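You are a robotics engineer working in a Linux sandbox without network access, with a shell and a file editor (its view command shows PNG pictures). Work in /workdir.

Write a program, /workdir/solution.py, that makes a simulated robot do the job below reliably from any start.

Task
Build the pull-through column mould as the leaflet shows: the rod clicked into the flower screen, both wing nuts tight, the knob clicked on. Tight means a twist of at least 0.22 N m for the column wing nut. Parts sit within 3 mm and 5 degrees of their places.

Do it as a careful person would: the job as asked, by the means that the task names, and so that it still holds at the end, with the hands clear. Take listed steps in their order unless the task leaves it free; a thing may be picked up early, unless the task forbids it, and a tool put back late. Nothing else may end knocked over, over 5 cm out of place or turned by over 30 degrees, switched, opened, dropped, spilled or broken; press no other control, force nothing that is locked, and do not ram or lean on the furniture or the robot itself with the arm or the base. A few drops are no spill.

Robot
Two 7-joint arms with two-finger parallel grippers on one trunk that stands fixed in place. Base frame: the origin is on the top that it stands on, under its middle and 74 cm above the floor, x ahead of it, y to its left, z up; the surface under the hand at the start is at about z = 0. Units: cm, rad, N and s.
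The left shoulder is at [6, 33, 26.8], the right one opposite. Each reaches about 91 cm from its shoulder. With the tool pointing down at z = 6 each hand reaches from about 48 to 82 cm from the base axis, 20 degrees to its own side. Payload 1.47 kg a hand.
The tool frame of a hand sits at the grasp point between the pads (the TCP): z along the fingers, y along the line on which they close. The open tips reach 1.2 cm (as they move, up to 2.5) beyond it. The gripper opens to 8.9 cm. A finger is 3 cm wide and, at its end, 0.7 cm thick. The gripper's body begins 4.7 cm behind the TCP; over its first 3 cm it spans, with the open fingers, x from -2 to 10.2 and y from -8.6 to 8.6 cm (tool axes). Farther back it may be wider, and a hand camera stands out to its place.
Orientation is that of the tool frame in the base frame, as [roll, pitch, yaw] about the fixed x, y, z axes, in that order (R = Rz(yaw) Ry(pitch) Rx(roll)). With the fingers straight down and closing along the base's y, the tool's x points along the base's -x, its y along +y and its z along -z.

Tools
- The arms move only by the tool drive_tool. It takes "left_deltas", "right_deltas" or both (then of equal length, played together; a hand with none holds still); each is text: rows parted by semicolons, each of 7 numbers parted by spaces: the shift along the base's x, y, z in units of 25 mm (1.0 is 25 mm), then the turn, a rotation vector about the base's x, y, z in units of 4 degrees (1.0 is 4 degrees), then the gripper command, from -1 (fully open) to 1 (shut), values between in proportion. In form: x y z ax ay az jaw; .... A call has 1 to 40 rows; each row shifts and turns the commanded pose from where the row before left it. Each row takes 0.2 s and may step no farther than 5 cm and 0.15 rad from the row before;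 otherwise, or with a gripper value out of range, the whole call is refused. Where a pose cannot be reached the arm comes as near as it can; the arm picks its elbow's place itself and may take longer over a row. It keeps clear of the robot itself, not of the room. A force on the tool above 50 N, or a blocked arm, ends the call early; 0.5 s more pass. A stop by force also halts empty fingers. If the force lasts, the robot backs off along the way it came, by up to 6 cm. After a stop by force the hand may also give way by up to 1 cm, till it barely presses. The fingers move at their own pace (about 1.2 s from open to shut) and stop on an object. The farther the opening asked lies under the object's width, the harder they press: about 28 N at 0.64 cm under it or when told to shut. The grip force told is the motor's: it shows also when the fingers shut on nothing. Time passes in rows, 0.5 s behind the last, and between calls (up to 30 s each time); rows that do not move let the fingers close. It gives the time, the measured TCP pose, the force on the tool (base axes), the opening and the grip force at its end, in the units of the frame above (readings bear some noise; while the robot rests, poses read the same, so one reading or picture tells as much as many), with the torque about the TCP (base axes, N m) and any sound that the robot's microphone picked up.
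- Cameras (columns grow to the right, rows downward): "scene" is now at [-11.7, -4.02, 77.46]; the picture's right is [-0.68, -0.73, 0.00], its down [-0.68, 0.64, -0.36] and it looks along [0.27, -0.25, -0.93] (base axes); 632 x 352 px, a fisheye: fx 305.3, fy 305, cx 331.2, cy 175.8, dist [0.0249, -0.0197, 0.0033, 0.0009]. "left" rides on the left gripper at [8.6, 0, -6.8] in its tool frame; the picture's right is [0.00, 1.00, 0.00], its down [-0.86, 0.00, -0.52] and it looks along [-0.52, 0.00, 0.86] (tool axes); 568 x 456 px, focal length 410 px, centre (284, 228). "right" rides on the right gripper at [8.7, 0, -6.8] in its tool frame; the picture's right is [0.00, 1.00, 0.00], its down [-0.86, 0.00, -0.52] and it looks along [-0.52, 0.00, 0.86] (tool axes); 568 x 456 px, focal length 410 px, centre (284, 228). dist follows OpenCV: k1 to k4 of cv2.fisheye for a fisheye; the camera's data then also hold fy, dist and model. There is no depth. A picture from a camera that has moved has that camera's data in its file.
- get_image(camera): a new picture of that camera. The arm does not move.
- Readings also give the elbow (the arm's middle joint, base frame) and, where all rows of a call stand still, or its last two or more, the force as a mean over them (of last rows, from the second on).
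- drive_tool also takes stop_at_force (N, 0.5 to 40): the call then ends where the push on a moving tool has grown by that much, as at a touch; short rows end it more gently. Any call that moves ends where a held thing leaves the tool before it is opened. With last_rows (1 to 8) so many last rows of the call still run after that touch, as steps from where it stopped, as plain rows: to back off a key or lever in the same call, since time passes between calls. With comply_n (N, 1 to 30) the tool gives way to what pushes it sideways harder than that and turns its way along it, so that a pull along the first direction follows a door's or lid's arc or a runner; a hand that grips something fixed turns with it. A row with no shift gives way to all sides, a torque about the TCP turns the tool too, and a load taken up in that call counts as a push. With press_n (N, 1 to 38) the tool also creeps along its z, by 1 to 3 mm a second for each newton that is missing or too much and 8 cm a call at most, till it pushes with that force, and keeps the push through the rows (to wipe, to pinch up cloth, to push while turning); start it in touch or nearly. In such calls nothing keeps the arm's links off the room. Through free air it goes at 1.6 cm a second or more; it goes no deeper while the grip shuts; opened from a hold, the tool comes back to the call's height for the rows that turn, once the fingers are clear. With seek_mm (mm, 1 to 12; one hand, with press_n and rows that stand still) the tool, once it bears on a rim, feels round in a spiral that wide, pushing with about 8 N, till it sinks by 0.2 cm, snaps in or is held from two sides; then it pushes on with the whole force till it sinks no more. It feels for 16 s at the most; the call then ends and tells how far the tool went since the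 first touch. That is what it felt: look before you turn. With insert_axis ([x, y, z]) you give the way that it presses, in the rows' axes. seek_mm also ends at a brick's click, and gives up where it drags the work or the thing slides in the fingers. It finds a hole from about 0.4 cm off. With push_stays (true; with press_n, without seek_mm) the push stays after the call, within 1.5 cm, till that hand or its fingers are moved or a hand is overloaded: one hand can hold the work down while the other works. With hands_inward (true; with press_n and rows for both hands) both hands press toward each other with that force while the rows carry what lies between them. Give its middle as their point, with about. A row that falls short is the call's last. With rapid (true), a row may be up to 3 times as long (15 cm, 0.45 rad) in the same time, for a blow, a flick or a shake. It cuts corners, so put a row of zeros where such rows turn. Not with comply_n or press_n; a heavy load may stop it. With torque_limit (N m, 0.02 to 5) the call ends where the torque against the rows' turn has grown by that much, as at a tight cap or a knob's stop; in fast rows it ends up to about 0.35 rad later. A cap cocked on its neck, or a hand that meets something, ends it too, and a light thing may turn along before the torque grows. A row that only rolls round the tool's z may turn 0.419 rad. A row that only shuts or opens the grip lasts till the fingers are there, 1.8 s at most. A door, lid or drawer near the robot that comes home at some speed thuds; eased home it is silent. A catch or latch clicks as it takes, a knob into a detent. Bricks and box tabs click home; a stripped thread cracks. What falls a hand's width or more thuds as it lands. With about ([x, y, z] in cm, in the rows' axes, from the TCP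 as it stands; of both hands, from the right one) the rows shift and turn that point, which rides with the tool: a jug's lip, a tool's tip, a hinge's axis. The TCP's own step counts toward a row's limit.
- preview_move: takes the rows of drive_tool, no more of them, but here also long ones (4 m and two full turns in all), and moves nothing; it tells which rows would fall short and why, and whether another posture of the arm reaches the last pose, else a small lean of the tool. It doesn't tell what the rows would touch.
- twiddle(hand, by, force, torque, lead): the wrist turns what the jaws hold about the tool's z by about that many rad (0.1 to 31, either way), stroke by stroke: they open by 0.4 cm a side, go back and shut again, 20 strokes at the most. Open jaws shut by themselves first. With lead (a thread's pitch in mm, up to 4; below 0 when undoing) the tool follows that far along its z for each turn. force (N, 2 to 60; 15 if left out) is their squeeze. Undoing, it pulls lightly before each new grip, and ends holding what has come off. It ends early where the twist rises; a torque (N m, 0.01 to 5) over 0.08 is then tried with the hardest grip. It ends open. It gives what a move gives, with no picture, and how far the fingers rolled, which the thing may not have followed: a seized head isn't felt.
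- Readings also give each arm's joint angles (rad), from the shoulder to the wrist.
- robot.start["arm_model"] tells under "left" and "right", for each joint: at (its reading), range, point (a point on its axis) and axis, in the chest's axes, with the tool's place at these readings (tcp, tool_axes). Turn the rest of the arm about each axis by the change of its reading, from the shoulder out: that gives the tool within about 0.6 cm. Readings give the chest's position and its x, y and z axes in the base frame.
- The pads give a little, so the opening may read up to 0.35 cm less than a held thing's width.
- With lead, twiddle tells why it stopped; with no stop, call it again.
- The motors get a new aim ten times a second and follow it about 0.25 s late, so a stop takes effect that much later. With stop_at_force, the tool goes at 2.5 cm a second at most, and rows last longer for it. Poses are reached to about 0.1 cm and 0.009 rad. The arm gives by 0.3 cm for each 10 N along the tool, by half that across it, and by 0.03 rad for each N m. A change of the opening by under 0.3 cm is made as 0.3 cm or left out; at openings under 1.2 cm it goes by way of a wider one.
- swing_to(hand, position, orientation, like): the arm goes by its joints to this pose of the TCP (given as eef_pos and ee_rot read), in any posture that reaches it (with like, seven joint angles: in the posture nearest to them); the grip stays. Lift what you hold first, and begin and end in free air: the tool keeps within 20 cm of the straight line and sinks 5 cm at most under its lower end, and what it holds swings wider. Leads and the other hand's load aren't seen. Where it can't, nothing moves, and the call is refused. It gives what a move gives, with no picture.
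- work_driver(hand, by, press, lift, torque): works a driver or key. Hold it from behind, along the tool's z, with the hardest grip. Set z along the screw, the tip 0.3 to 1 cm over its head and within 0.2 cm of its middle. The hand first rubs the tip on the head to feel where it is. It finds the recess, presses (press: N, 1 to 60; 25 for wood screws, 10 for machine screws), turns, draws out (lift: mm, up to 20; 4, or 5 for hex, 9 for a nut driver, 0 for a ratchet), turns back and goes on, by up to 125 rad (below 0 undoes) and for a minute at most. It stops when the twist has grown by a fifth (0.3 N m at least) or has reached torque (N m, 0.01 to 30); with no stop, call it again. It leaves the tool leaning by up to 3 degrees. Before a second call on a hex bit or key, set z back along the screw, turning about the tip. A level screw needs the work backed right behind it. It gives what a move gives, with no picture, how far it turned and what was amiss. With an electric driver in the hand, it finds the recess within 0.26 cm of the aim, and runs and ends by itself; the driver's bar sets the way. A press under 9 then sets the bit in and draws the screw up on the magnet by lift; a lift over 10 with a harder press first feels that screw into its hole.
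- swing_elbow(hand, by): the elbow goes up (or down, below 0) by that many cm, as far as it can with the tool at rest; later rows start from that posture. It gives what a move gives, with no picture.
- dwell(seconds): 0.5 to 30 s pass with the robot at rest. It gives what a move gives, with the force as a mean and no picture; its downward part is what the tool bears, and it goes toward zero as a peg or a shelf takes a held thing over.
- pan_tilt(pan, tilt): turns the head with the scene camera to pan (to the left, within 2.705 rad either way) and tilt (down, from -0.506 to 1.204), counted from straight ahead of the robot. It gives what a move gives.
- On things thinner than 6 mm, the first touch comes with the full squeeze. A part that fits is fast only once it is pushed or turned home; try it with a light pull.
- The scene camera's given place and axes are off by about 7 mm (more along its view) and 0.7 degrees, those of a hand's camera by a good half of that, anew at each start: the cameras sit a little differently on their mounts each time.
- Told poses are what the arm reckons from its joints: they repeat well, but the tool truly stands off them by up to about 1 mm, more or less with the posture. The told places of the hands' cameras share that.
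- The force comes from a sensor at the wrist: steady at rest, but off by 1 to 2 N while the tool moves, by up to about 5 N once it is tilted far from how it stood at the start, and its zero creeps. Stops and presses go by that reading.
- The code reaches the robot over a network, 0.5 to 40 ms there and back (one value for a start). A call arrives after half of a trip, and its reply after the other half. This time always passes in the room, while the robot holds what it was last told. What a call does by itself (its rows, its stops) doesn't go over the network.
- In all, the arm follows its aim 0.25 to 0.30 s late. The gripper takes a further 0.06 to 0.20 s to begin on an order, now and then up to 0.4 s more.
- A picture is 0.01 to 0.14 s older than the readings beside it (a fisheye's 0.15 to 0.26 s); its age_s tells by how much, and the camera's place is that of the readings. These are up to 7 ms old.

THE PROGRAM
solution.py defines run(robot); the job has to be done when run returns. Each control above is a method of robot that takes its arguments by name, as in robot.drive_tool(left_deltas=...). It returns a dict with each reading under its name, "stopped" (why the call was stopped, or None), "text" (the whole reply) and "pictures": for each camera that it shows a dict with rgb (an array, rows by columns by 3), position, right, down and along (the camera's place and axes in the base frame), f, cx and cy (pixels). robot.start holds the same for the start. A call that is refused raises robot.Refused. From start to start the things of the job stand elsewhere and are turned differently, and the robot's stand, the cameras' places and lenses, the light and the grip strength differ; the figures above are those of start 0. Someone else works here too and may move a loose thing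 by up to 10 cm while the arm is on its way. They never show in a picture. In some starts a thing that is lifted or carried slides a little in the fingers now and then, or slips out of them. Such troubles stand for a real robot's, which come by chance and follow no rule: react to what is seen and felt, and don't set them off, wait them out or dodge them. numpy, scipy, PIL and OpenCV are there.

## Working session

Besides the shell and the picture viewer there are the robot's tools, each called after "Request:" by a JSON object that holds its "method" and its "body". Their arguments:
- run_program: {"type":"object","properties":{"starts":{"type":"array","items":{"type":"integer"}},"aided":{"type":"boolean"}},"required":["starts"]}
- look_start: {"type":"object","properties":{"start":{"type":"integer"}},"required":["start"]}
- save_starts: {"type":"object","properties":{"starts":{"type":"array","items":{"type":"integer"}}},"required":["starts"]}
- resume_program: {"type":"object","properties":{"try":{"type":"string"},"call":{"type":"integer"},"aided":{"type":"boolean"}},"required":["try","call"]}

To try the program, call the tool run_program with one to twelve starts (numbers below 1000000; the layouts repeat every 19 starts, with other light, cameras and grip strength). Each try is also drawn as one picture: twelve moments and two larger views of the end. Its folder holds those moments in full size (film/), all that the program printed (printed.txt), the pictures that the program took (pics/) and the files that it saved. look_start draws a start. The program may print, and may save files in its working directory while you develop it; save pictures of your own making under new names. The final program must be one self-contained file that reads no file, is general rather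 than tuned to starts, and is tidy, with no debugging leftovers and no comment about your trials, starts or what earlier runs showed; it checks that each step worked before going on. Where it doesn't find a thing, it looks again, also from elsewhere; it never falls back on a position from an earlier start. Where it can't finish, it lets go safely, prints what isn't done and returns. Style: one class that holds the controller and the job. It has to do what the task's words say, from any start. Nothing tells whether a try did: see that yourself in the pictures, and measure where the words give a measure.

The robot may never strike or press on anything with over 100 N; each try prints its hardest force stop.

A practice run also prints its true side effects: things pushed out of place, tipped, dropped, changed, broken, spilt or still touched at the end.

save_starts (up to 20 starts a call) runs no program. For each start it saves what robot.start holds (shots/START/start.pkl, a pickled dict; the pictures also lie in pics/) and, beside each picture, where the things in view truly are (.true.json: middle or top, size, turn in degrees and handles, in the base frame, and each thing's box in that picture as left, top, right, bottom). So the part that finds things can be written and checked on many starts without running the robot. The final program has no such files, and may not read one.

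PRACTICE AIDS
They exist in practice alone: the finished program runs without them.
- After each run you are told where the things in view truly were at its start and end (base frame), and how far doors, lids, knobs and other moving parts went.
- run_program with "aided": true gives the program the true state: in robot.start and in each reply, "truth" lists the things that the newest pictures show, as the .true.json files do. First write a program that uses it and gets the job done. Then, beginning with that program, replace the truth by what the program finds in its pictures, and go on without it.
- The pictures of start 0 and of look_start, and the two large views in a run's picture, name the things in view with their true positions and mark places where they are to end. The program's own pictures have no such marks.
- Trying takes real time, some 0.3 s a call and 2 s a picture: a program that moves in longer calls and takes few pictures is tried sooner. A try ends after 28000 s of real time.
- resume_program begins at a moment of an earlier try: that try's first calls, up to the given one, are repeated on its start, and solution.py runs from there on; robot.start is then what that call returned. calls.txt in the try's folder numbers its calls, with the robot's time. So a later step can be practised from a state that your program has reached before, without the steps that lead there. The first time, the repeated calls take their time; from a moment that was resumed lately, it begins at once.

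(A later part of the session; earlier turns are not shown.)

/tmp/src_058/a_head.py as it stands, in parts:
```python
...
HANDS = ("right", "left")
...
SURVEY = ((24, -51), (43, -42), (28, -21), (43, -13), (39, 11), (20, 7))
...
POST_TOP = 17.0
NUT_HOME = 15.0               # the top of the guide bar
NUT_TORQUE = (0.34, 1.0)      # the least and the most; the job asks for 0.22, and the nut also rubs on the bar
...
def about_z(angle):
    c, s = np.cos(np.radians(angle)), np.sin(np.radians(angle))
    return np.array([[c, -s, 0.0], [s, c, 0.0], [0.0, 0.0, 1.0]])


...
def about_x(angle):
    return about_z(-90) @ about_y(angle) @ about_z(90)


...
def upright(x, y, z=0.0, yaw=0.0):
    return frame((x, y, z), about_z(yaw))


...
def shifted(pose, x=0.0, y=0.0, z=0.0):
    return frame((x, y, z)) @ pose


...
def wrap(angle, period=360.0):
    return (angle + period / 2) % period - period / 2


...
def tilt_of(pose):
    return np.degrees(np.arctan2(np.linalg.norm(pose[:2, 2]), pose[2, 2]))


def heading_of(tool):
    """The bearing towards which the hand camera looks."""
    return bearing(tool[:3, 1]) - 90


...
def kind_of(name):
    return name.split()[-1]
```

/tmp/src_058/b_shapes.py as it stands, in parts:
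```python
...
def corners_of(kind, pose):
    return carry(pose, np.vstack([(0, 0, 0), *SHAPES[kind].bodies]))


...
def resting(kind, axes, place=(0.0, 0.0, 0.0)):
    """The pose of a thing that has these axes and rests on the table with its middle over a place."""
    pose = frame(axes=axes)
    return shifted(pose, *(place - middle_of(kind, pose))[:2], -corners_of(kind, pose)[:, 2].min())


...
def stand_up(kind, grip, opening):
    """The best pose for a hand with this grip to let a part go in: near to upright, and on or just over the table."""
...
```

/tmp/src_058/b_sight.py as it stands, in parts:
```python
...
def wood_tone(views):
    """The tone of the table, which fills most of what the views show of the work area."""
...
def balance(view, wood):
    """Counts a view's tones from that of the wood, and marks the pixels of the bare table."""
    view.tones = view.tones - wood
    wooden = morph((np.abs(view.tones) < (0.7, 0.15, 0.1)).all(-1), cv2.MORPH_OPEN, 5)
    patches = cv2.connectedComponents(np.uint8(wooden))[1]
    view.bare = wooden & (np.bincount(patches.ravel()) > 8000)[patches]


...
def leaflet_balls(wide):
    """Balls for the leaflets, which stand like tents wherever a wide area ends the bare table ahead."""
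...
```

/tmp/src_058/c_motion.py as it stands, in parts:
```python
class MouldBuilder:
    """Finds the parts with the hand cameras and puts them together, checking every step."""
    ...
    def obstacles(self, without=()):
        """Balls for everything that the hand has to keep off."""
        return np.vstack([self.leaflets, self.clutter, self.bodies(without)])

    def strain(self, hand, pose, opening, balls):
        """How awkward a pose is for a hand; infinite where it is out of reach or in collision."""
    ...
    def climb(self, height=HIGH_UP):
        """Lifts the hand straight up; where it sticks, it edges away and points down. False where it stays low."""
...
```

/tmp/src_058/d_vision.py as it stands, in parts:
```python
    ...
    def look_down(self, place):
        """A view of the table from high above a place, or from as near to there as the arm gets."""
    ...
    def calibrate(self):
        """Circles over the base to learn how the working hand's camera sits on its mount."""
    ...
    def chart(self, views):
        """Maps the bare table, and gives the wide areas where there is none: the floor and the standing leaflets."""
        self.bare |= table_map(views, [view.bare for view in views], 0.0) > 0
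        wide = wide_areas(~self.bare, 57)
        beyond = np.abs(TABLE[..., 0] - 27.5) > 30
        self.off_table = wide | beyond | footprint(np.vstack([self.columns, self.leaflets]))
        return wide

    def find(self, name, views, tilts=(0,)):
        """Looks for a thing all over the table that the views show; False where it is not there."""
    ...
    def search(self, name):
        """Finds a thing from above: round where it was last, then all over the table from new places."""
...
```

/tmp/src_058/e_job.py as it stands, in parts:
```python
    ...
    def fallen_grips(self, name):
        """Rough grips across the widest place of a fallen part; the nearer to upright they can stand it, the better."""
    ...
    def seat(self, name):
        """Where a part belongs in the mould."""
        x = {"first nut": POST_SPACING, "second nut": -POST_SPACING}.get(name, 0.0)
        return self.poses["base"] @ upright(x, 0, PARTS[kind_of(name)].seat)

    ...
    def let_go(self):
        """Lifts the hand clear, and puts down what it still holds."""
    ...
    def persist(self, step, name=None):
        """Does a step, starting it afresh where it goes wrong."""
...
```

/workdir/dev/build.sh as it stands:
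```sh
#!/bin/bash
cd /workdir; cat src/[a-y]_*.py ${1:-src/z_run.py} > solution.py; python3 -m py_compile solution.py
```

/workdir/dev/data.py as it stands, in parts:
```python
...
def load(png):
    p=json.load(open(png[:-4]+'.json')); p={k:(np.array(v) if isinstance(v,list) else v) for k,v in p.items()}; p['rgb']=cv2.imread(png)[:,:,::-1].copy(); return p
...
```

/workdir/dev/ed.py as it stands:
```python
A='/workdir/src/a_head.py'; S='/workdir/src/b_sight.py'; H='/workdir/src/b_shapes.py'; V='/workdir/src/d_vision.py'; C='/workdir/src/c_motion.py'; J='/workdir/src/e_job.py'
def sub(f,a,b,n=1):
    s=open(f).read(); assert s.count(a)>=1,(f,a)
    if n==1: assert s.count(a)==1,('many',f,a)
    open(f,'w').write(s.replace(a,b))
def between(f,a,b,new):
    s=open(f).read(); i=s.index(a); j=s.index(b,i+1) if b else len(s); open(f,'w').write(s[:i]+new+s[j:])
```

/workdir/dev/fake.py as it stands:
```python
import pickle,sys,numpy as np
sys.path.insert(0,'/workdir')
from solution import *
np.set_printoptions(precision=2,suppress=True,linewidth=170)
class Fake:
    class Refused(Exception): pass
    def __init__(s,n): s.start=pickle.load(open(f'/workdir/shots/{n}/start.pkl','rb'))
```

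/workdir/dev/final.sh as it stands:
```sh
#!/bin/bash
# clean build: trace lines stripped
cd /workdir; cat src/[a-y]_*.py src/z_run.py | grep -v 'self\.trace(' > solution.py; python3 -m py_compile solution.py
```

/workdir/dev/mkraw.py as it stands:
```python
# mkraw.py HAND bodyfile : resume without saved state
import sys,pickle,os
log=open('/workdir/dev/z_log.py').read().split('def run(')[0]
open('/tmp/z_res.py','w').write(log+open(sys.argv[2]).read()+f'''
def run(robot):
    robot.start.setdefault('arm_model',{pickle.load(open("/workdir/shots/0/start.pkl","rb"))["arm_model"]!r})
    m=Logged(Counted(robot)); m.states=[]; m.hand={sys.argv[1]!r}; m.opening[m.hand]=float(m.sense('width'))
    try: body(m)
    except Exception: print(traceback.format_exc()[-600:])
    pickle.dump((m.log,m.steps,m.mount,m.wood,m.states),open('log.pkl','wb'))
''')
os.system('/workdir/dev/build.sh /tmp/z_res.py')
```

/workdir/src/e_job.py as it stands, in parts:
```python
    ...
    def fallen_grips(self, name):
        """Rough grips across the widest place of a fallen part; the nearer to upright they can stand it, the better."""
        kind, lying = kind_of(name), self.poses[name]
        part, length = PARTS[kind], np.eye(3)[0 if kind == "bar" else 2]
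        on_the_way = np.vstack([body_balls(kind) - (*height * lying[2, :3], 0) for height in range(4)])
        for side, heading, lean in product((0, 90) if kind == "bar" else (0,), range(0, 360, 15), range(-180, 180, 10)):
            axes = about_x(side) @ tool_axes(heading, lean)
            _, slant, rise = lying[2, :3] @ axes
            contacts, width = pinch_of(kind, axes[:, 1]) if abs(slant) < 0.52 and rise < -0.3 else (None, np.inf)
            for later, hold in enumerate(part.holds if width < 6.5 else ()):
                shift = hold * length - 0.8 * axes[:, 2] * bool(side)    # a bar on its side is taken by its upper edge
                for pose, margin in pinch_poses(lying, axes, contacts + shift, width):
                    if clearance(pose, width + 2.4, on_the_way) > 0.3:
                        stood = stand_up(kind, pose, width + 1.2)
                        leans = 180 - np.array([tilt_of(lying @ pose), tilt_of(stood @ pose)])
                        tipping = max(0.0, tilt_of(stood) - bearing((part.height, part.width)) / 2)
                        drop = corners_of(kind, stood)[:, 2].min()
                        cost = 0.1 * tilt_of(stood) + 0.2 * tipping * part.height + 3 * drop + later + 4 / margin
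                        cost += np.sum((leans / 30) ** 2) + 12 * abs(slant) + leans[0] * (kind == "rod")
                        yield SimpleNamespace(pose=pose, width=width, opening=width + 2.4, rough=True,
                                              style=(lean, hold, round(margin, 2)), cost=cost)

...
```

View /workdir/dev/m.png

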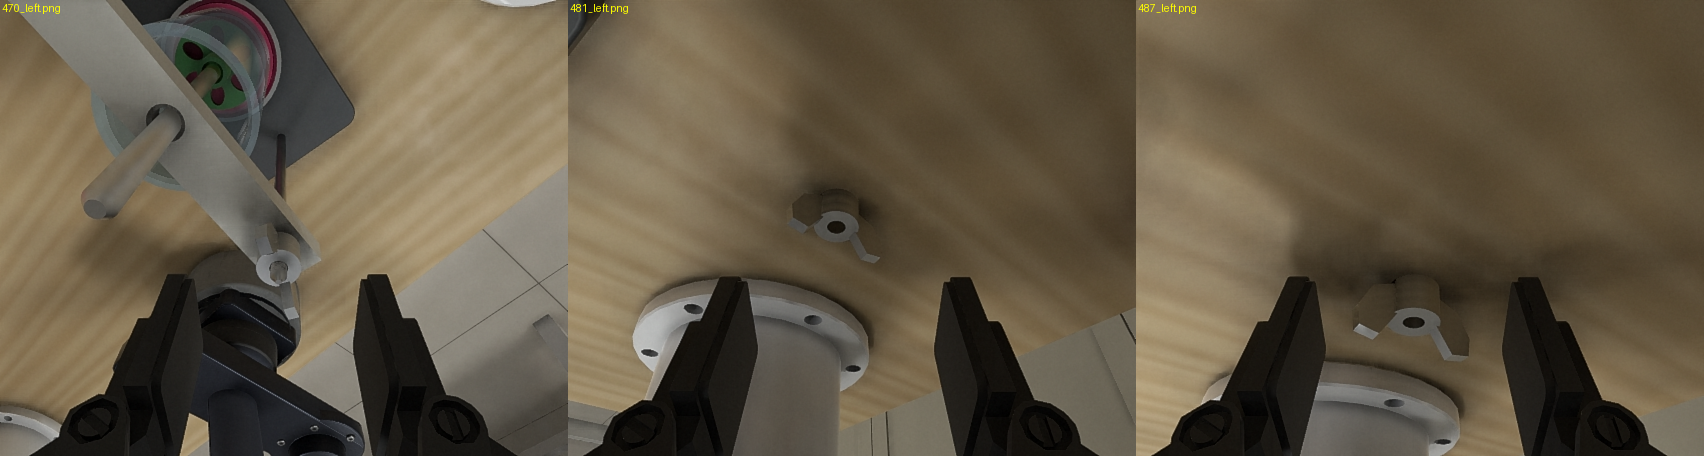

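```bash
cd /workdir/dev; python3 - <<'E'
from ed import *
sub(J,'''        for side, heading, lean in product((0, 90) if kind == "bar" else (0,), range(0, 360, 15), range(-180, 180, 10)):
''','''        sides = (0, 90) if kind in ("bar", "nut", "knob") else (0,)    # these can also be pinched from top to foot
        for side, heading, lean in product(sides, range(0, 360, 15), range(-180, 180, 10)):
''')
sub(J,'''                shift = hold * length - 0.8 * axes[:, 2] * bool(side)    # a bar on its side is taken by its upper edge
''','''                shift = hold * length - 0.8 * axes[:, 2] * (side > 0 and kind == "bar")    # a bar by its upper edge
''')
E
./build.sh; cat > t71.py <<'E'
from fake import *
m=MouldBuilder(Fake(4))
m.poses={'base':upright(13.1,-14.5,0,170)}
for n in ('plug','screen','rod','tube','bar','first nut'): m.poses[n]=m.seat(n); m.fitted.append(n)
for name,tl in (('second nut',90),('knob',88)):
  kind=kind_of(name)
  for at in ((16.1,-27.2),(35,-20)):
   print(name,at)
   for yaw in range(0,360,30):
    m.poses[name]=resting(kind,about_z(yaw)@about_x(tl),np.array((*at,0)))
    pose=m.poses[name]; balls=m.obstacles([name])
    g=list(m.fallen_grips(name))
    ok=sorted([(x.cost+m.strain(h,pose@x.pose,x.opening,balls),h,i) for i,x in enumerate(g) for h in HANDS]); ok=[o for o in ok if np.isfinite(o[0])]
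    def d(o):
        x=g[o[2]]; st=stand_up(kind,x.pose,x.width+1.2)
        return f'{o[1][0]} c{o[0]:.1f} hd{wrap(heading_of(pose@x.pose)):.0f} ln{180-tilt_of(pose@x.pose):.0f} w{x.width:.1f} ax{abs(x.pose[2,1]):.1f} stood{tilt_of(st):.0f} drop{corners_of(kind,st)[:,2].min():.1f}'
    ends=[o for o in ok if abs(g[o[2]].pose[2,1])>.7]
    print(' ',yaw,len(g),len(ok),d(ok[0]) if ok else '', '|',d(ends[0]) if ends else '')
  del m.poses[name]
E
time python3 t71.py
```

```text
second nut (16.1, -27.2)
  0 744 65 l c37.3 hd-180 ln20 w2.0 ax1.0 stood70 drop0.3 | l c37.3 hd-180 ln20 w2.0 ax1.0 stood70 drop0.3
  30 744 79 r c27.8 hd135 ln40 w3.6 ax0.3 stood30 drop0.0 | l c37.6 hd-150 ln20 w2.0 ax1.0 stood70 drop0.3
  60 744 192 r c15.6 hd150 ln40 w3.7 ax0.0 stood15 drop0.1 | r c39.8 hd-120 ln20 w2.0 ax1.0 stood70 drop0.3
  90 744 251 r c13.9 hd-180 ln40 w3.7 ax0.0 stood15 drop0.1 | r c44.2 hd-120 ln20 w3.0 ax0.9 stood70 drop0.1
  120 744 196 r c14.7 hd-150 ln40 w3.7 ax0.0 stood15 drop0.1 | l c47.9 hd150 ln10 w3.0 ax0.9 stood70 drop0.1
  150 744 133 r c16.8 hd-120 ln20 w3.7 ax0.0 stood20 drop0.2 | r c39.1 hd150 ln40 w2.0 ax1.0 stood70 drop0.1
  180 744 82 l c33.6 hd90 ln0 w3.7 ax0.0 stood45 drop0.0 | l c37.3 hd-180 ln20 w2.0 ax1.0 stood70 drop0.3
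  210 744 72 l c37.6 hd-150 ln20 w2.0 ax1.0 stood70 drop0.3 | l c37.6 hd-150 ln20 w2.0 ax1.0 stood70 drop0.3
  240 744 151 l c31.2 hd-15 ln10 w3.6 ax0.3 stood35 drop0.2 | r c39.8 hd-120 ln20 w2.0 ax1.0 stood70 drop0.3
  270 744 203 l c34.4 hd-15 ln10 w3.6 ax0.3 stood35 drop0.2 | l c46.6 hd90 ln0 w2.0 ax1.0 stood70 drop0.2
  300 744 163 l c36.4 hd-150 ln10 w3.7 ax0.0 stood60 drop0.2 | l c50.3 hd150 ln10 w3.0 ax0.9 stood85 drop0.0
  330 744 119 l c38.0 hd-150 ln20 w3.5 ax0.5 stood60 drop0.7 | r c39.1 hd150 ln40 w2.0 ax1.0 stood70 drop0.1
second nut (35, -20)
  0 744 1177 r c14.1 hd90 ln40 w3.7 ax0.0 stood15 drop0.1 | r c37.1 hd-180 ln20 w2.0 ax1.0 stood70 drop0.2
  30 744 1094 r c14.0 hd120 ln40 w3.7 ax0.0 stood15 drop0.1 | r c37.1 hd-150 ln20 w2.0 ax1.0 stood70 drop0.2
  60 744 1152 r c13.9 hd150 ln40 w3.7 ax0.0 stood15 drop0.1 | r c37.1 hd-120 ln20 w2.0 ax1.0 stood70 drop0.2
  90 744 1125 r c13.9 hd-180 ln40 w3.7 ax0.0 stood15 drop0.1 | l c37.1 hd90 ln20 w2.0 ax1.0 stood70 drop0.2
  120 744 1112 r c13.9 hd-150 ln40 w3.7 ax0.0 stood15 drop0.1 | l c37.1 hd120 ln20 w2.0 ax1.0 stood70 drop0.2
  150 744 1222 r c13.9 hd-120 ln40 w3.7 ax0.0 stood15 drop0.1 | l c37.1 hd150 ln20 w2.0 ax1.0 stood70 drop0.2
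  180 744 1181 r c14.0 hd-90 ln40 w3.7 ax0.0 stood15 drop0.1 | r c37.1 hd-180 ln20 w2.0 ax1.0 stood70 drop0.2
  210 744 1094 l c13.9 hd120 ln40 w3.7 ax0.0 stood15 drop0.1 | r c37.1 hd-150 ln20 w2.0 ax1.0 stood70 drop0.2
  240 744 1154 r c15.0 hd-30 ln10 w3.7 ax0.0 stood15 drop0.0 | r c37.1 hd-120 ln20 w2.0 ax1.0 stood70 drop0.2
  270 744 1137 l c14.9 hd0 ln10 w3.7 ax0.0 stood15 drop0.0 | l c37.1 hd90 ln20 w2.0 ax1.0 stood70 drop0.2
  300 744 1113 l c14.0 hd30 ln40 w3.7 ax0.0 stood15 drop0.1 | l c37.1 hd120 ln20 w2.0 ax1.0 stood70 drop0.2
  330 744 1218 l c14.1 hd60 ln10 w3.7 ax0.0 stood15 drop0.0 | l c37.1 hd150 ln20 w2.0 ax1.0 stood70 drop0.2
knob (16.1, -27.2)
  0 1984 433 l c25.0 hd89 ln15 w2.7 ax0.0 stood25 drop0.3 | r c30.4 hd135 ln39 w3.5 ax0.7 stood35 drop0.1
  30 1984 401 r c25.6 hd165 ln39 w3.5 ax0.7 stood45 drop0.1 | r c25.6 hd165 ln39 w3.5 ax0.7 stood45 drop0.1
  60 1984 484 r c9.4 hd150 ln38 w2.7 ax0.0 stood5 drop0.1 | l c23.2 hd15 ln59 w3.5 ax0.7 stood35 drop0.1
  90 1984 377 r c9.1 hd-180 ln38 w2.7 ax0.0 stood5 drop0.1 | r c31.7 hd135 ln39 w3.5 ax0.7 stood35 drop0.1
  120 1984 420 r c9.1 hd-150 ln38 w2.7 ax0.0 stood5 drop0.1 | r c26.0 hd165 ln39 w3.5 ax0.7 stood45 drop0.1
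  150 1984 416 r c12.8 hd-120 ln18 w2.7 ax0.0 stood5 drop0.0 | l c21.9 hd15 ln59 w3.5 ax0.7 stood35 drop0.1
  180 1984 407 r c25.1 hd91 ln23 w2.7 ax0.0 stood30 drop0.0 | l c28.6 hd30 ln49 w3.4 ax0.9 stood45 drop0.1
  210 1984 399 r c33.2 hd-120 ln19 w3.4 ax0.9 stood50 drop0.1 | r c33.2 hd-120 ln19 w3.4 ax0.9 stood50 drop0.1
  240 1984 487 r c28.0 hd-29 ln15 w2.7 ax0.0 stood25 drop0.3 | r c37.3 hd-120 ln20 w2.8 ax1.0 stood55 drop0.2
  270 1984 460 l c35.3 hd1 ln26 w2.7 ax0.0 stood40 drop0.0 | l c44.0 hd-135 ln21 w3.5 ax0.7 stood60 drop0.4
  300 1984 503 l c34.9 hd-150 ln12 w2.7 ax0.0 stood60 drop0.0 | l c39.3 hd-15 ln21 w3.5 ax0.7 stood40 drop0.9
  330 1984 466 l c27.4 hd59 ln15 w2.7 ax0.0 stood20 drop0.0 | l c36.5 hd150 ln20 w2.8 ax1.0 stood55 drop0.2
knob (35, -20)
  0 1984 2998 r c9.3 hd90 ln38 w2.7 ax0.0 stood5 drop0.1 | r c22.6 hd-45 ln59 w3.5 ax0.7 stood35 drop0.1
  30 1984 3023 r c9.2 hd120 ln38 w2.7 ax0.0 stood5 drop0.1 | r c21.6 hd-105 ln59 w3.5 ax0.7 stood35 drop0.1
  60 1984 3001 r c9.1 hd150 ln38 w2.7 ax0.0 stood5 drop0.1 | r c22.1 hd-75 ln59 w3.5 ax0.7 stood35 drop0.1
  90 1984 2980 r c9.1 hd-180 ln38 w2.7 ax0.0 stood5 drop0.1 | l c21.6 hd45 ln59 w3.5 ax0.7 stood35 drop0.1
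  120 1984 3012 r c9.1 hd-150 ln38 w2.7 ax0.0 stood5 drop0.1 | l c23.2 hd75 ln49 w3.5 ax0.7 stood40 drop0.1
  150 1984 3000 l c9.1 hd60 ln38 w2.7 ax0.0 stood10 drop0.0 | r c22.4 hd105 ln59 w3.5 ax0.7 stood35 drop0.1
  180 1984 3012 l c8.9 hd90 ln38 w2.7 ax0.0 stood10 drop0.0 | l c21.6 hd45 ln59 w3.5 ax0.7 stood35 drop0.1
  210 1984 2999 l c8.8 hd120 ln38 w2.7 ax0.0 stood10 drop0.0 | r c23.1 hd75 ln59 w3.5 ax0.7 stood35 drop0.1
  240 1984 2997 l c9.1 hd150 ln28 w2.7 ax0.0 stood20 drop0.0 | r c22.3 hd105 ln59 w3.5 ax0.7 stood35 drop0.1
  270 1984 2981 r c9.7 hd-180 ln28 w2.7 ax0.0 stood20 drop0.0 | l c25.2 hd135 ln39 w3.5 ax0.7 stood45 drop0.1
  300 1984 3029 l c9.2 hd30 ln38 w2.7 ax0.0 stood5 drop0.1 | r c21.6 hd-105 ln59 w3.5 ax0.7 stood35 drop0.1
  330 1984 3040 r c9.2 hd-120 ln28 w2.7 ax0.0 stood20 drop0.0 | r c22.0 hd-75 ln59 w3.5 ax0.7 stood35 drop0.1
real	2m6.966s
user	2m6.686s
sys	0m0.084s
```

```bash
cd /workdir/dev; cat > /tmp/body270.py <<'E'
def body(m):
    m.climb()
    views=[m.look_down(np.array(p)) for p in SURVEY]
    m.wood[m.hand]=wood_tone(views)
    for v in views: balance(v,m.wood[m.hand])
    m.leaflets=leaflet_balls(m.chart(views))
    m.poses['base']=upright(13.0,-14.6,0,169)
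    for n in ('plug','screen','rod','tube','bar','first nut'):
        m.poses[n]=m.seat(n); m.fitted.append(n)
    m.poses['first nut']=shifted(m.poses['first nut'],z=-0.6)
    m.calibrate()
    m.bare[:]=False
    m.leaflets=leaflet_balls(m.chart(views))
    for n in ('knob','rest'): print(n,m.find(n,views))
    m.poses['second nut']=upright(17,-29)
    m.search('second nut'); print(m.poses['second nut'].round(2))
    for n in ('second nut','knob'): m.persist(m.fit,n)
    m.let_go()
    for s in m.steps:
        for t in s.get('trace',[]):
            if t[0] in('grip','tight'): print(round(s['t']),s['hand'],t)
E
python3 mkraw.py right /tmp/body270.py
```

```text
(no output)
```

Request:
{"method": "resume_program", "body": {"try": "058_start270", "call": 455, "aided": true}}

```text
start 270: the program ran to its end; ended at 1467 s after 615 calls; force stops 0; side effects: none; picture: runs/059_start270/film.png
truly, at the start (base frame, cm): column mould base middle [13.1, -14.5, 8.5], turned 170.0 degrees; silicone end plug middle [32.7, 6.2, 1.0], turned -44.0 degrees; flower screen middle [38.8, -18.8, 1.1], turned -66.0 degrees; mould tube middle [18.0, 12.1, 6.0], turned 114.0 degrees; guide bar middle [37.3, -38.6, 0.6], turned -165.0 degrees; pull rod middle [32.9, -3.1, 9.0], turned -114.0 degrees; column wing nut middle [17.3, -29.9, 1.0], turned 95.0 degrees; column mould leaflet middle [58.6, -12.0, 13.3], turned -92.0 degrees; rod rest middle [32.9, -3.1, 1.8], turned -114.0 degrees; letter i block middle [24.8, 21.5, 1.2], turned -90.0 degrees; letter e block middle [24.8, 27.0, 1.2], turned -90.0 degrees; letter k block middle [18.3, 21.5, 1.2], turned 90.0 degrees
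truly, at the end (base frame, cm): column mould base middle [13.0, -14.6, 8.5], turned 166.0 degrees; silicone end plug middle [13.1, -14.6, 2.4], turned -43.0 degrees; flower screen middle [13.1, -14.6, 4.2], turned -54.0 degrees; mould tube middle [13.1, -14.6, 7.8], turned -140.0 degrees; guide bar middle [13.1, -14.6, 14.4], turned 166.0 degrees; pull rod middle [13.1, -14.6, 12.3], turned -136.0 degrees; pull knob middle [13.1, -14.6, 20.8], turned -104.0 degrees; column wing nut middle [7.2, -13.2, 16.0], turned 148.0 degrees; column wing nut middle [18.9, -16.0, 16.0], turned 30.0 degrees; rod rest middle [32.9, -3.1, 1.8], turned -114.0 degrees; blender stand base middle [31.8, 99.8, 1.5], turned -90.0 degrees
knob True
rest True
[[ 9.800e-01  1.200e-01 -1.300e-01  1.636e+01]
 [ 1.300e-01  2.000e-02  9.900e-01 -2.860e+01]
 [ 1.200e-01 -9.900e-01 -0.000e+00  8.000e-01]
 [ 0.000e+00  0.000e+00  0.000e+00  1.000e+00]]
Trying again: the knob slipped out of the fingers.
694 right ('grip', 'second nut', (40, 0, np.float64(0.45)), True)
806 left ('grip', 'second nut', (120, 0, np.float64(0.45)), True)
902 left ('grip', 'second nut', (-130, 0, np.float64(0.45)), True)
996 left ('grip', 'second nut', (-160, 0, np.float64(0.45)), True)
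1064 left ('grip', 'second nut', (-90, 0, np.float64(0.39)), True)
1138 left ('grip', 'second nut', (0, 0.0), False)
1341 left ('tight', np.float64(-1.9999999999999964), np.float64(0.95))
1344 left ('grip', 'knob', (-10, 0.0), False)
1417 right ('grip', 'knob', (10, 0.0), False)
```

```bash
cd /workdir; diff -r src /tmp/src_058; cd dev; cat > t72.py <<'E'
from fake import *
log,steps,*_=pickle.load(open(f'/workdir/runs/{sys.argv[1]}/log.pkl','rb'))
last=None
for s in steps:
    tr=[t for t in s.get('trace',[]) if t[0] in('grip','gap','examine')]
    for t in tr: print(round(s['t']),s['hand'],t[0],t[1],np.round(t[2],2), (round(tilt_of(t[3])),t[3][:3,3]) if t[0]=='examine' else '', 'w',s['w'],'lean',round(180-tilt_of(s['tool'])))
    for x in s['truth'] or []:
        if x['name']=='column wing nut' and x['centre'][2]<3:
            k=(tuple(np.round(x['centre'],0)),x['tilt']//5)
            if k!=last and not s['load']: print('    ',round(s['t']),x['centre'],x['yaw'],x['tilt']); last=k
E
python3 t72.py 059_start270
```

```text
diff -r src/e_job.py /tmp/src_058/e_job.py
26,27c26
<         sides = (0, 90) if kind in ("bar", "nut", "knob") else (0,)    # these can also be pinched from top to foot
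<         for side, heading, lean in product(sides, range(0, 360, 15), range(-180, 180, 10)):
---
>         for side, heading, lean in product((0, 90) if kind == "bar" else (0,), range(0, 360, 15), range(-180, 180, 10)):
32c31
<                 shift = hold * length - 0.8 * axes[:, 2] * (side > 0 and kind == "bar")    # a bar by its upper edge
---
>                 shift = hold * length - 0.8 * axes[:, 2] * bool(side)    # a bar on its side is taken by its upper edge
     600 [16.1, -27.2, 0.8] 7.0 90
694 right examine second nut 0.56 (90, array([ 16.36, -28.6 ,   0.8 ])) w 8.88 lean 1
694 right grip second nut [40.    0.    0.45]  w 8.88 lean 1
760 right examine second nut 0.57 (90, array([ 16.3 , -28.16,   0.8 ])) w 8.88 lean 0
806 left grip second nut [120.     0.     0.45]  w 8.88 lean 0
883 right examine second nut 0.55 (90, array([ 16.31, -27.93,   0.8 ])) w 8.88 lean 0
902 left grip second nut [-130.      0.      0.45]  w 4.37 lean 0
     921 [16.0, -26.3, 0.8] 8.0 91
976 right examine second nut 0.54 (90, array([ 16.28, -27.58,   0.8 ])) w 8.88 lean 0
996 left grip second nut [-160.      0.      0.45]  w 4.37 lean 0
     1014 [16.1, -26.0, 0.8] -9.0 89
1027 left gap second nut -0.25  w 1.79 lean 25
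     1028 [21.7, 1.0, 0.8] -74.0 90
1064 left examine second nut 0.63 (90, array([20.63,  0.74,  0.8 ])) w 8.88 lean 0
1064 left grip second nut [-90.     0.     0.39]  w 8.88 lean 0
1098 left gap second nut 0.04  w 3.75 lean 70
     1099 [21.1, 1.2, 1.0] 121.0 0
1138 left examine second nut 0.58 (0, array([20.97,  1.21,  0.  ])) w 8.88 lean 0
1138 left grip second nut [0. 0.]  w 8.88 lean 0
1173 left gap second nut -0.04  w 1.6 lean 1
1344 left grip knob [-10.   0.]  w 4.76 lean 1
1417 right examine knob 0.68 (0, array([ 22.02, -33.18,   0.  ])) w 8.88 lean 0
1417 right grip knob [10.  0.]  w 8.88 lean 0
1458 right gap knob 0.04  w 2.69 lean 11
```

View /workdir/runs/059_start270/film.png

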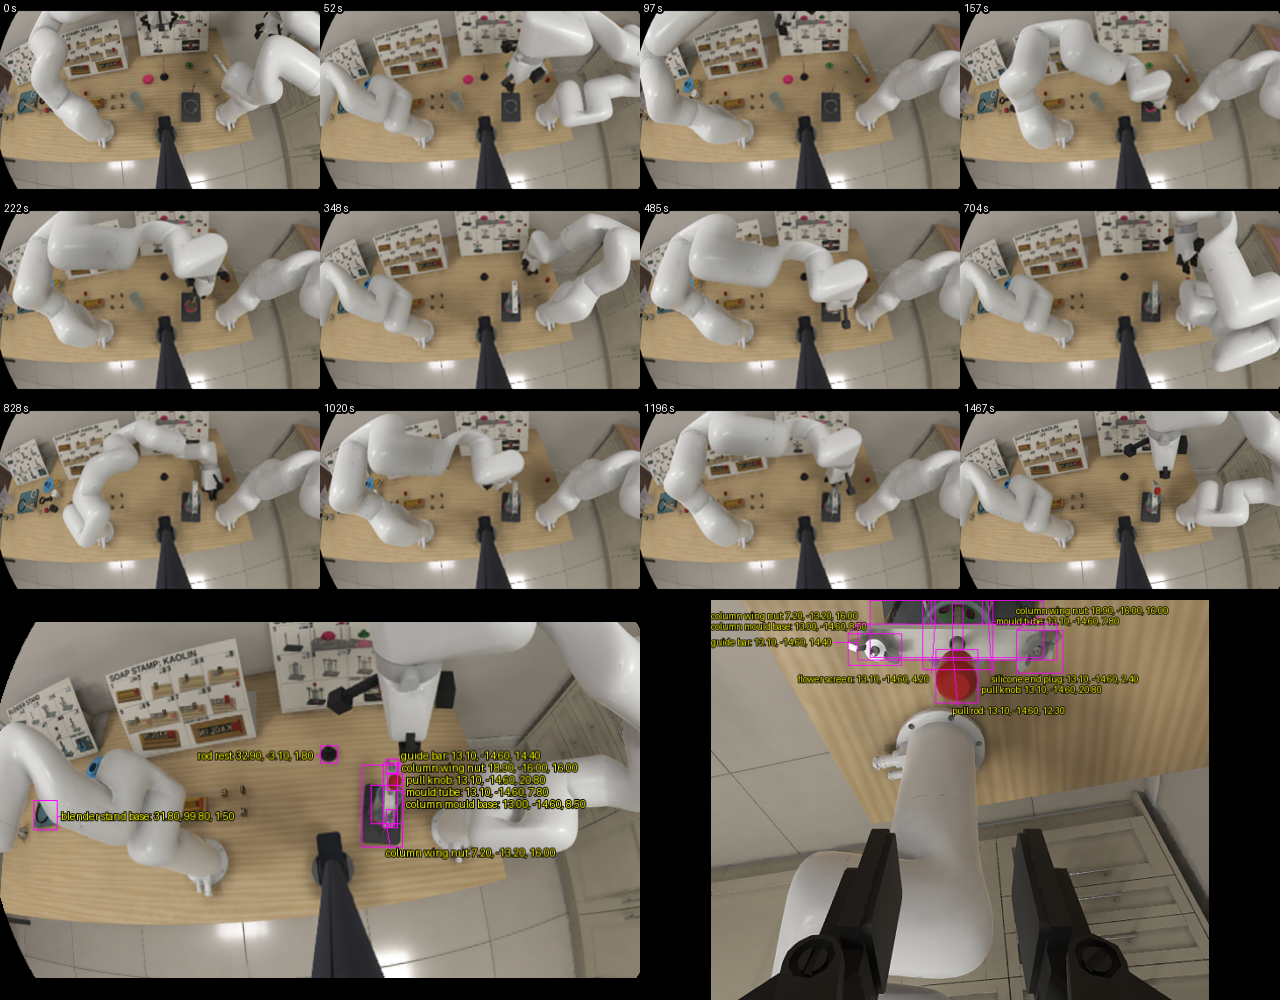

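```bash
cd /workdir/dev; cat > t73.py <<'E'
from fake import *
log,steps,*_=pickle.load(open('/workdir/runs/059_start270/log.pkl','rb'))
for a,b in ((694,722),(806,830),(902,925),(996,1016)):
  print('--')
  for s in steps:
    if a<s['t']<b:
        tr=[(t[0],round(float(t[2]),2),t[3][:3,3].round(2).tolist()) for t in s.get('trace',[]) if t[0]=='check']
        print(round(s['t'],1),s['hand'][0],s['tool'][:3,3],s['aim'][:3,3],'hd',round(wrap(heading_of(s['tool']))),'ln',round(180-tilt_of(s['tool'])),'w',s['w'],np.round(s['F'],0),str(s['stopped'])[:50] if s['stopped'] else '',tr or '')
E
python3 t73.py
```

```text
--
699.4 r [ 23.75 -23.78  30.96] [ 23.73 -23.76  31.  ] hd -17 ln 1 w 4.4 [ 0. -1. -0.]  
703.5 r [ 17.86 -26.94  30.94] [ 17.78 -26.89  31.  ] hd -144 ln 27 w 4.4 [ 1. -0.  1.]  
704.7 r [ 17.88 -26.94  30.93] [ 17.78 -26.89  31.  ] hd -144 ln 27 w 4.4 [ 0. -0.  0.]  
708.0 r [ 16.41 -27.61   6.47] [ 16.46 -27.58   6.5 ] hd -173 ln 33 w 4.4 [ 0. -0.  1.]  
708.7 r [ 16.45 -27.59   6.48] [ 16.46 -27.58   6.5 ] hd -173 ln 33 w 4.4 [ 0. -1.  0.]  [('check', 0.45, [16.15, -28.33, 0.8])]
709.5 r [ 16.3  -27.41   5.45] [ 16.26 -27.32   5.5 ] hd -173 ln 33 w 4.4 [ 0. -0.  1.]  
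711.0 r [ 16.3  -27.36   3.28] [ 16.26 -27.32   3.37] hd -173 ln 33 w 4.4 [ 0. -0. -0.]  
711.8 r [ 16.29 -27.36   3.01] [ 16.26 -27.32   3.07] hd -173 ln 33 w 4.4 [ 0. -0.  1.]  
712.5 r [ 16.32 -27.36   3.03] [ 16.24 -27.29   3.12] hd -173 ln 33 w 4.4 [ 0. -0.  1.]  
713.2 r [ 16.2  -27.34   3.13] [ 16.22 -27.29   3.1 ] hd -173 ln 33 w 4.4 [ 0. -0.  1.]  
713.9 r [ 16.3  -27.3    3.07] [ 16.3  -27.31   3.03] hd -173 ln 33 w 4.4 [ 0. -0.  0.]  
714.6 r [ 16.29 -27.31   3.07] [ 16.23 -27.33   3.08] hd -173 ln 33 w 4.4 [ 0. -0.  0.]  
715.3 r [ 16.3  -27.31   3.07] [ 16.26 -27.32   3.07] hd -173 ln 33 w 4.4 [ 0. -0.  0.]  [('check', 0.57, [16.2, -28.29, 0.8])]
716.9 r [ 16.31 -27.33   3.12] [ 16.26 -27.32   3.07] hd -174 ln 33 w 1.2 [ 0. -2.  3.]  
718.2 r [ 16.31 -27.33   3.12] [ 16.26 -27.32   3.07] hd -174 ln 33 w 4.37 [ 0. -0.  0.]  
719.2 r [ 16.25 -27.29   6.51] [ 16.26 -27.32   6.49] hd -174 ln 33 w 4.37 [-0. -1.  0.]  
--
806.5 l [ 13.3  -14.74  30.96] [ 13.27 -14.7   31.  ] hd -126 ln 0 w 8.88 [ 0.  0. -0.]  
808.6 l [ 13.3  -14.74  30.96] [ 13.27 -14.7   31.  ] hd -126 ln 0 w 4.4 [ 0.  0. -0.]  
812.8 l [ 15.32 -21.7   31.02] [ 15.24 -21.69  31.  ] hd 106 ln 26 w 4.4 [0. 0. 0.]  
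817.3 l [ 16.97 -27.13  16.25] [ 16.94 -27.08  16.24] hd 6 ln 46 w 4.4 [0. 0. 1.]  
818.6 l [ 16.98 -27.13   6.39] [ 16.94 -27.08   6.39] hd 6 ln 46 w 4.4 [0. 0. 0.]  
819.4 l [ 16.98 -27.09   6.36] [ 16.94 -27.08   6.39] hd 6 ln 46 w 4.4 [0. 0. 0.]  [('check', 0.52, [16.05, -27.87, 0.8])]
820.1 l [ 16.77 -26.85   5.38] [ 16.7  -26.8    5.39] hd 6 ln 46 w 4.4 [0. 1. 0.]  
821.6 l [ 16.77 -26.85   3.22] [ 16.7  -26.8    3.26] hd 6 ln 46 w 4.4 [0. 0. 0.]  
822.4 l [ 16.73 -26.85   2.91] [ 16.7  -26.8    2.96] hd 6 ln 46 w 4.4 [0. 0. 0.]  
823.1 l [ 16.74 -26.85   2.93] [ 16.67 -26.77   3.  ] hd 6 ln 46 w 4.4 [0. 1. 0.]  
823.8 l [ 16.72 -26.78   3.08] [ 16.67 -26.77   2.98] hd 6 ln 46 w 4.4 [0. 1. 0.]  
824.5 l [ 16.71 -26.75   2.96] [ 16.68 -26.82   2.88] hd 6 ln 46 w 4.4 [1. 0. 0.]  
825.2 l [ 16.71 -26.75   2.98] [ 16.69 -26.84   2.96] hd 6 ln 46 w 4.4 [0. 0. 0.]  
825.9 l [ 16.71 -26.75   2.97] [ 16.7  -26.8    2.96] hd 6 ln 46 w 4.4 [0. 0. 0.]  [('check', 0.47, [16.07, -27.87, 0.8])]
827.5 l [ 16.66 -26.88   3.06] [ 16.7  -26.8    2.96] hd 6 ln 46 w 1.2 [-0. -1.  3.]  
828.8 l [ 16.7  -26.84   2.93] [ 16.7  -26.8    2.96] hd 6 ln 46 w 4.37 [0. 1. 0.]  
829.7 l [ 16.67 -26.83   6.35] [ 16.7  -26.8    6.39] hd 6 ln 46 w 4.37 [ 1.  1. -0.]  
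--
903.2 l [42.51 22.49 37.97] [42.52 22.49 37.98] hd 164 ln 0 w 4.37 [-0.  1.  0.]  
905.6 l [41.37  2.2  38.  ] [41.4   2.18 37.98] hd 172 ln 15 w 4.37 [0. 0. 0.]  
908.1 l [ 25.47 -18.39  38.01] [ 25.54 -18.42  37.98] hd -179 ln 32 w 4.37 [ 0.  0. -0.]  
911.8 l [ 16.71 -26.86   6.56] [ 16.68 -26.9    6.47] hd -175 ln 39 w 4.37 [0. 0. 0.]  
912.5 l [ 16.66 -26.8    6.48] [ 16.68 -26.9    6.47] hd -175 ln 38 w 4.37 [0. 0. 0.]  
913.2 l [ 16.66 -26.81   6.48] [ 16.68 -26.9    6.47] hd -175 ln 38 w 4.37 [-0.  1. -0.]  [('check', 0.32, [15.93, -27.66, 0.8])]
914.0 l [ 16.32 -26.62   5.61] [ 16.26 -26.62   5.47] hd -174 ln 38 w 4.37 [-0.  0.  0.]  
915.5 l [ 16.27 -26.55   3.35] [ 16.26 -26.62   3.34] hd -174 ln 38 w 4.37 [0. 1. 0.]  
916.2 l [ 16.31 -26.59   3.08] [ 16.26 -26.62   3.04] hd -174 ln 38 w 4.37 [-0.  0.  0.]  
917.0 l [ 16.19 -26.58   3.07] [ 16.22 -26.64   3.01] hd -174 ln 38 w 4.37 [-0.  0.  0.]  
917.8 l [ 16.3  -26.6    2.96] [ 16.31 -26.65   3.02] hd -174 ln 38 w 4.37 [ 0.  1. -0.]  
918.5 l [ 16.25 -26.59   3.07] [ 16.23 -26.63   3.1 ] hd -174 ln 38 w 4.37 [-0.  0.  0.]  
919.2 l [ 16.2  -26.61   3.09] [ 16.26 -26.62   3.04] hd -174 ln 38 w 4.37 [-0.  0.  0.]  [('check', 0.41, [15.61, -27.69, 0.8])]
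920.8 l [ 16.23 -26.62   3.12] [ 16.26 -26.62   3.04] hd -173 ln 38 w 1.2 [0. 0. 0.]  
922.1 l [ 16.23 -26.62   3.11] [ 16.26 -26.62   3.04] hd -173 ln 38 w 4.37 [ 0.  0. -0.]  
923.1 l [ 16.2  -26.63   6.42] [ 16.26 -26.62   6.47] hd -173 ln 38 w 4.37 [-0.  1.  0.]  
--
996.4 l [42.44 22.53 38.01] [42.51 43.51 37.96] hd 164 ln 0 w 4.37 [-0.  0. -0.]  
997.9 l [42.54 22.5  37.97] [42.44 22.53 38.01] hd 164 ln 0 w 4.37 [-0.  0. -0.]  
1000.3 l [41.5   2.53 37.95] [41.43  2.5  38.01] hd 174 ln 3 w 4.37 [-0.  0. -0.]  
1003.0 l [ 27.11 -19.48  38.01] [ 27.05 -19.5   38.01] hd -176 ln 5 w 4.37 [-0.  1.  0.]  
1006.7 l [ 17.5  -26.43   6.25] [ 17.41 -26.41   6.24] hd -171 ln 7 w 4.37 [-0.  1.  0.]  
1007.5 l [ 17.49 -26.39   6.25] [ 17.41 -26.41   6.24] hd -171 ln 7 w 4.37 [-0.  0.  0.]  
1008.2 l [ 17.49 -26.4    6.25] [ 17.41 -26.41   6.24] hd -171 ln 7 w 4.37 [-0.  0.  0.]  [('check', 0.43, [16.12, -27.28, 0.8])]
1009.0 l [ 17.36 -26.06   5.24] [ 17.27 -26.13   5.24] hd -172 ln 7 w 4.37 [-0.  1.  0.]  
1010.5 l [ 17.35 -26.13   2.97] [ 17.27 -26.13   2.99] hd -172 ln 7 w 4.37 [-0.  1. -0.]  
1011.2 l [ 17.34 -26.11   2.72] [ 17.27 -26.13   2.69] hd -172 ln 7 w 4.37 [-0.  0. -0.]  
1011.9 l [ 17.24 -26.1    2.69] [ 17.21 -26.13   2.67] hd -172 ln 7 w 4.37 [-0.  0.  0.]  
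1012.6 l [ 17.27 -26.11   2.7 ] [ 17.27 -26.13   2.69] hd -172 ln 7 w 4.37 [-0.  0.  0.]  [('check', 0.43, [16.09, -27.26, 0.8])]
1014.2 l [ 17.27 -26.11   2.7 ] [ 17.27 -26.13   2.69] hd -172 ln 7 w 1.79 [-0.  0.  0.]  
1015.7 l [ 17.28 -26.08   7.17] [ 17.27 -26.13   7.19] hd -172 ln 7 w 1.79 [-0.  1. -0.]  
```

```bash
cd /workdir/dev; grep -q NUT_HUB ../src/a_head.py || python3 - <<'E'
from ed import *
sub(A,'''NUT_HOME = 15.0 ''','''NUT_HUB = 1.2                 # the height of a nut between its wings
NUT_HOME = 15.0 ''')
sub(J,'''            for later, hold in enumerate(part.holds if width < 6.5 else ()):
''','''            least = NUT_HUB if side and kind == "nut" else width    # a pad may sink in between the wings
            for later, hold in enumerate(part.holds if width < 6.5 else ()):
''')
sub(J,'''yield SimpleNamespace(pose=pose, width=width, opening=width + 2.4, rough=True,''','''yield SimpleNamespace(pose=pose, width=least, opening=width + 2.4, rough=True,''')
E
diff -r ../src /tmp/src_058; python3 mkraw.py right /tmp/body270.py
```

```text
diff -r ../src/a_head.py /tmp/src_058/a_head.py
61d60
< NUT_HUB = 1.2                 # the height of a nut between its wings
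diff -r ../src/e_job.py /tmp/src_058/e_job.py
26,27c26
<         sides = (0, 90) if kind in ("bar", "nut", "knob") else (0,)    # these can also be pinched from top to foot
<         for side, heading, lean in product(sides, range(0, 360, 15), range(-180, 180, 10)):
---
>         for side, heading, lean in product((0, 90) if kind == "bar" else (0,), range(0, 360, 15), range(-180, 180, 10)):
31d29
<             least = NUT_HUB if side and kind == "nut" else width    # a pad may sink in between the wings
33c31
<                 shift = hold * length - 0.8 * axes[:, 2] * (side > 0 and kind == "bar")    # a bar by its upper edge
---
>                 shift = hold * length - 0.8 * axes[:, 2] * bool(side)    # a bar on its side is taken by its upper edge
42c40
<                         yield SimpleNamespace(pose=pose, width=least, opening=width + 2.4, rough=True,
---
>                         yield SimpleNamespace(pose=pose, width=width, opening=width + 2.4, rough=True,
```

Request:
{"method": "resume_program", "body": {"try": "058_start270", "call": 455, "aided": true}}

```text
start 270: the program ran to its end; ended at 1079 s after 352 calls; force stops 0; side effects: none; picture: runs/060_start270/film.png
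truly, at the start (base frame, cm): column mould base middle [13.1, -14.5, 8.5], turned 170.0 degrees; silicone end plug middle [32.7, 6.2, 1.0], turned -44.0 degrees; flower screen middle [38.8, -18.8, 1.1], turned -66.0 degrees; mould tube middle [18.0, 12.1, 6.0], turned 114.0 degrees; guide bar middle [37.3, -38.6, 0.6], turned -165.0 degrees; pull rod middle [32.9, -3.1, 9.0], turned -114.0 degrees; column wing nut middle [17.3, -29.9, 1.0], turned 95.0 degrees; column mould leaflet middle [58.6, -12.0, 13.3], turned -92.0 degrees; rod rest middle [32.9, -3.1, 1.8], turned -114.0 degrees; letter i block middle [24.8, 21.5, 1.2], turned -90.0 degrees; letter e block middle [24.8, 27.0, 1.2], turned -90.0 degrees; letter k block middle [18.3, 21.5, 1.2], turned 90.0 degrees
truly, at the end (base frame, cm): column mould base middle [13.3, -14.1, 8.5], turned 161.0 degrees; silicone end plug middle [13.3, -14.1, 2.4], turned -48.0 degrees; flower screen middle [13.3, -14.1, 4.2], turned -60.0 degrees; mould tube middle [13.3, -14.1, 7.8], turned -146.0 degrees; guide bar middle [13.3, -14.1, 14.4], turned 160.0 degrees; pull rod middle [13.3, -14.1, 12.3], turned -142.0 degrees; pull knob middle [13.3, -14.1, 20.8], turned -78.0 degrees; column wing nut middle [7.6, -12.1, 16.0], turned 142.0 degrees; column wing nut middle [18.9, -16.1, 16.0], turned 144.0 degrees; holder arm middle [30.3, 78.3, 0.7], turned -180.0 degrees; kaolin dose jar middle [31.3, 66.5, 2.8], turned -90.0 degrees; rod rest middle [32.9, -3.1, 1.8], turned -114.0 degrees; blender stand base middle [31.8, 99.8, 1.5], turned -90.0 degrees
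knob True
rest True
[[ 9.900e-01  9.000e-02 -1.300e-01  1.639e+01]
 [ 1.300e-01  1.000e-02  9.900e-01 -2.860e+01]
 [ 9.000e-02 -1.000e+00 -0.000e+00  8.000e-01]
 [ 0.000e+00  0.000e+00  0.000e+00  1.000e+00]]
693 right ('grip', 'second nut', (40, 0, np.float64(0.45)), True)
768 right ('grip', 'second nut', (-90, 0, np.float64(0.45)), True)
838 right ('grip', 'second nut', (0, 0.0), False)
1034 right ('tight', np.float64(-2.333333333333334), np.float64(0.9666666666666667))
1038 right ('grip', 'knob', (0, 0.0), False)
```

```bash
cd /workdir; dev/final.sh; rm -rf /tmp/src_061; cp -r src /tmp/src_061; awk 'length>120' solution.py | wc -l; grep -n "trace\|pickle\|truth\|open(" solution.py; tail -5 solution.py
```

```text
0
            print(f"The hand is not clear: {trouble}.")


def run(robot):
    MouldBuilder(robot).build()
```

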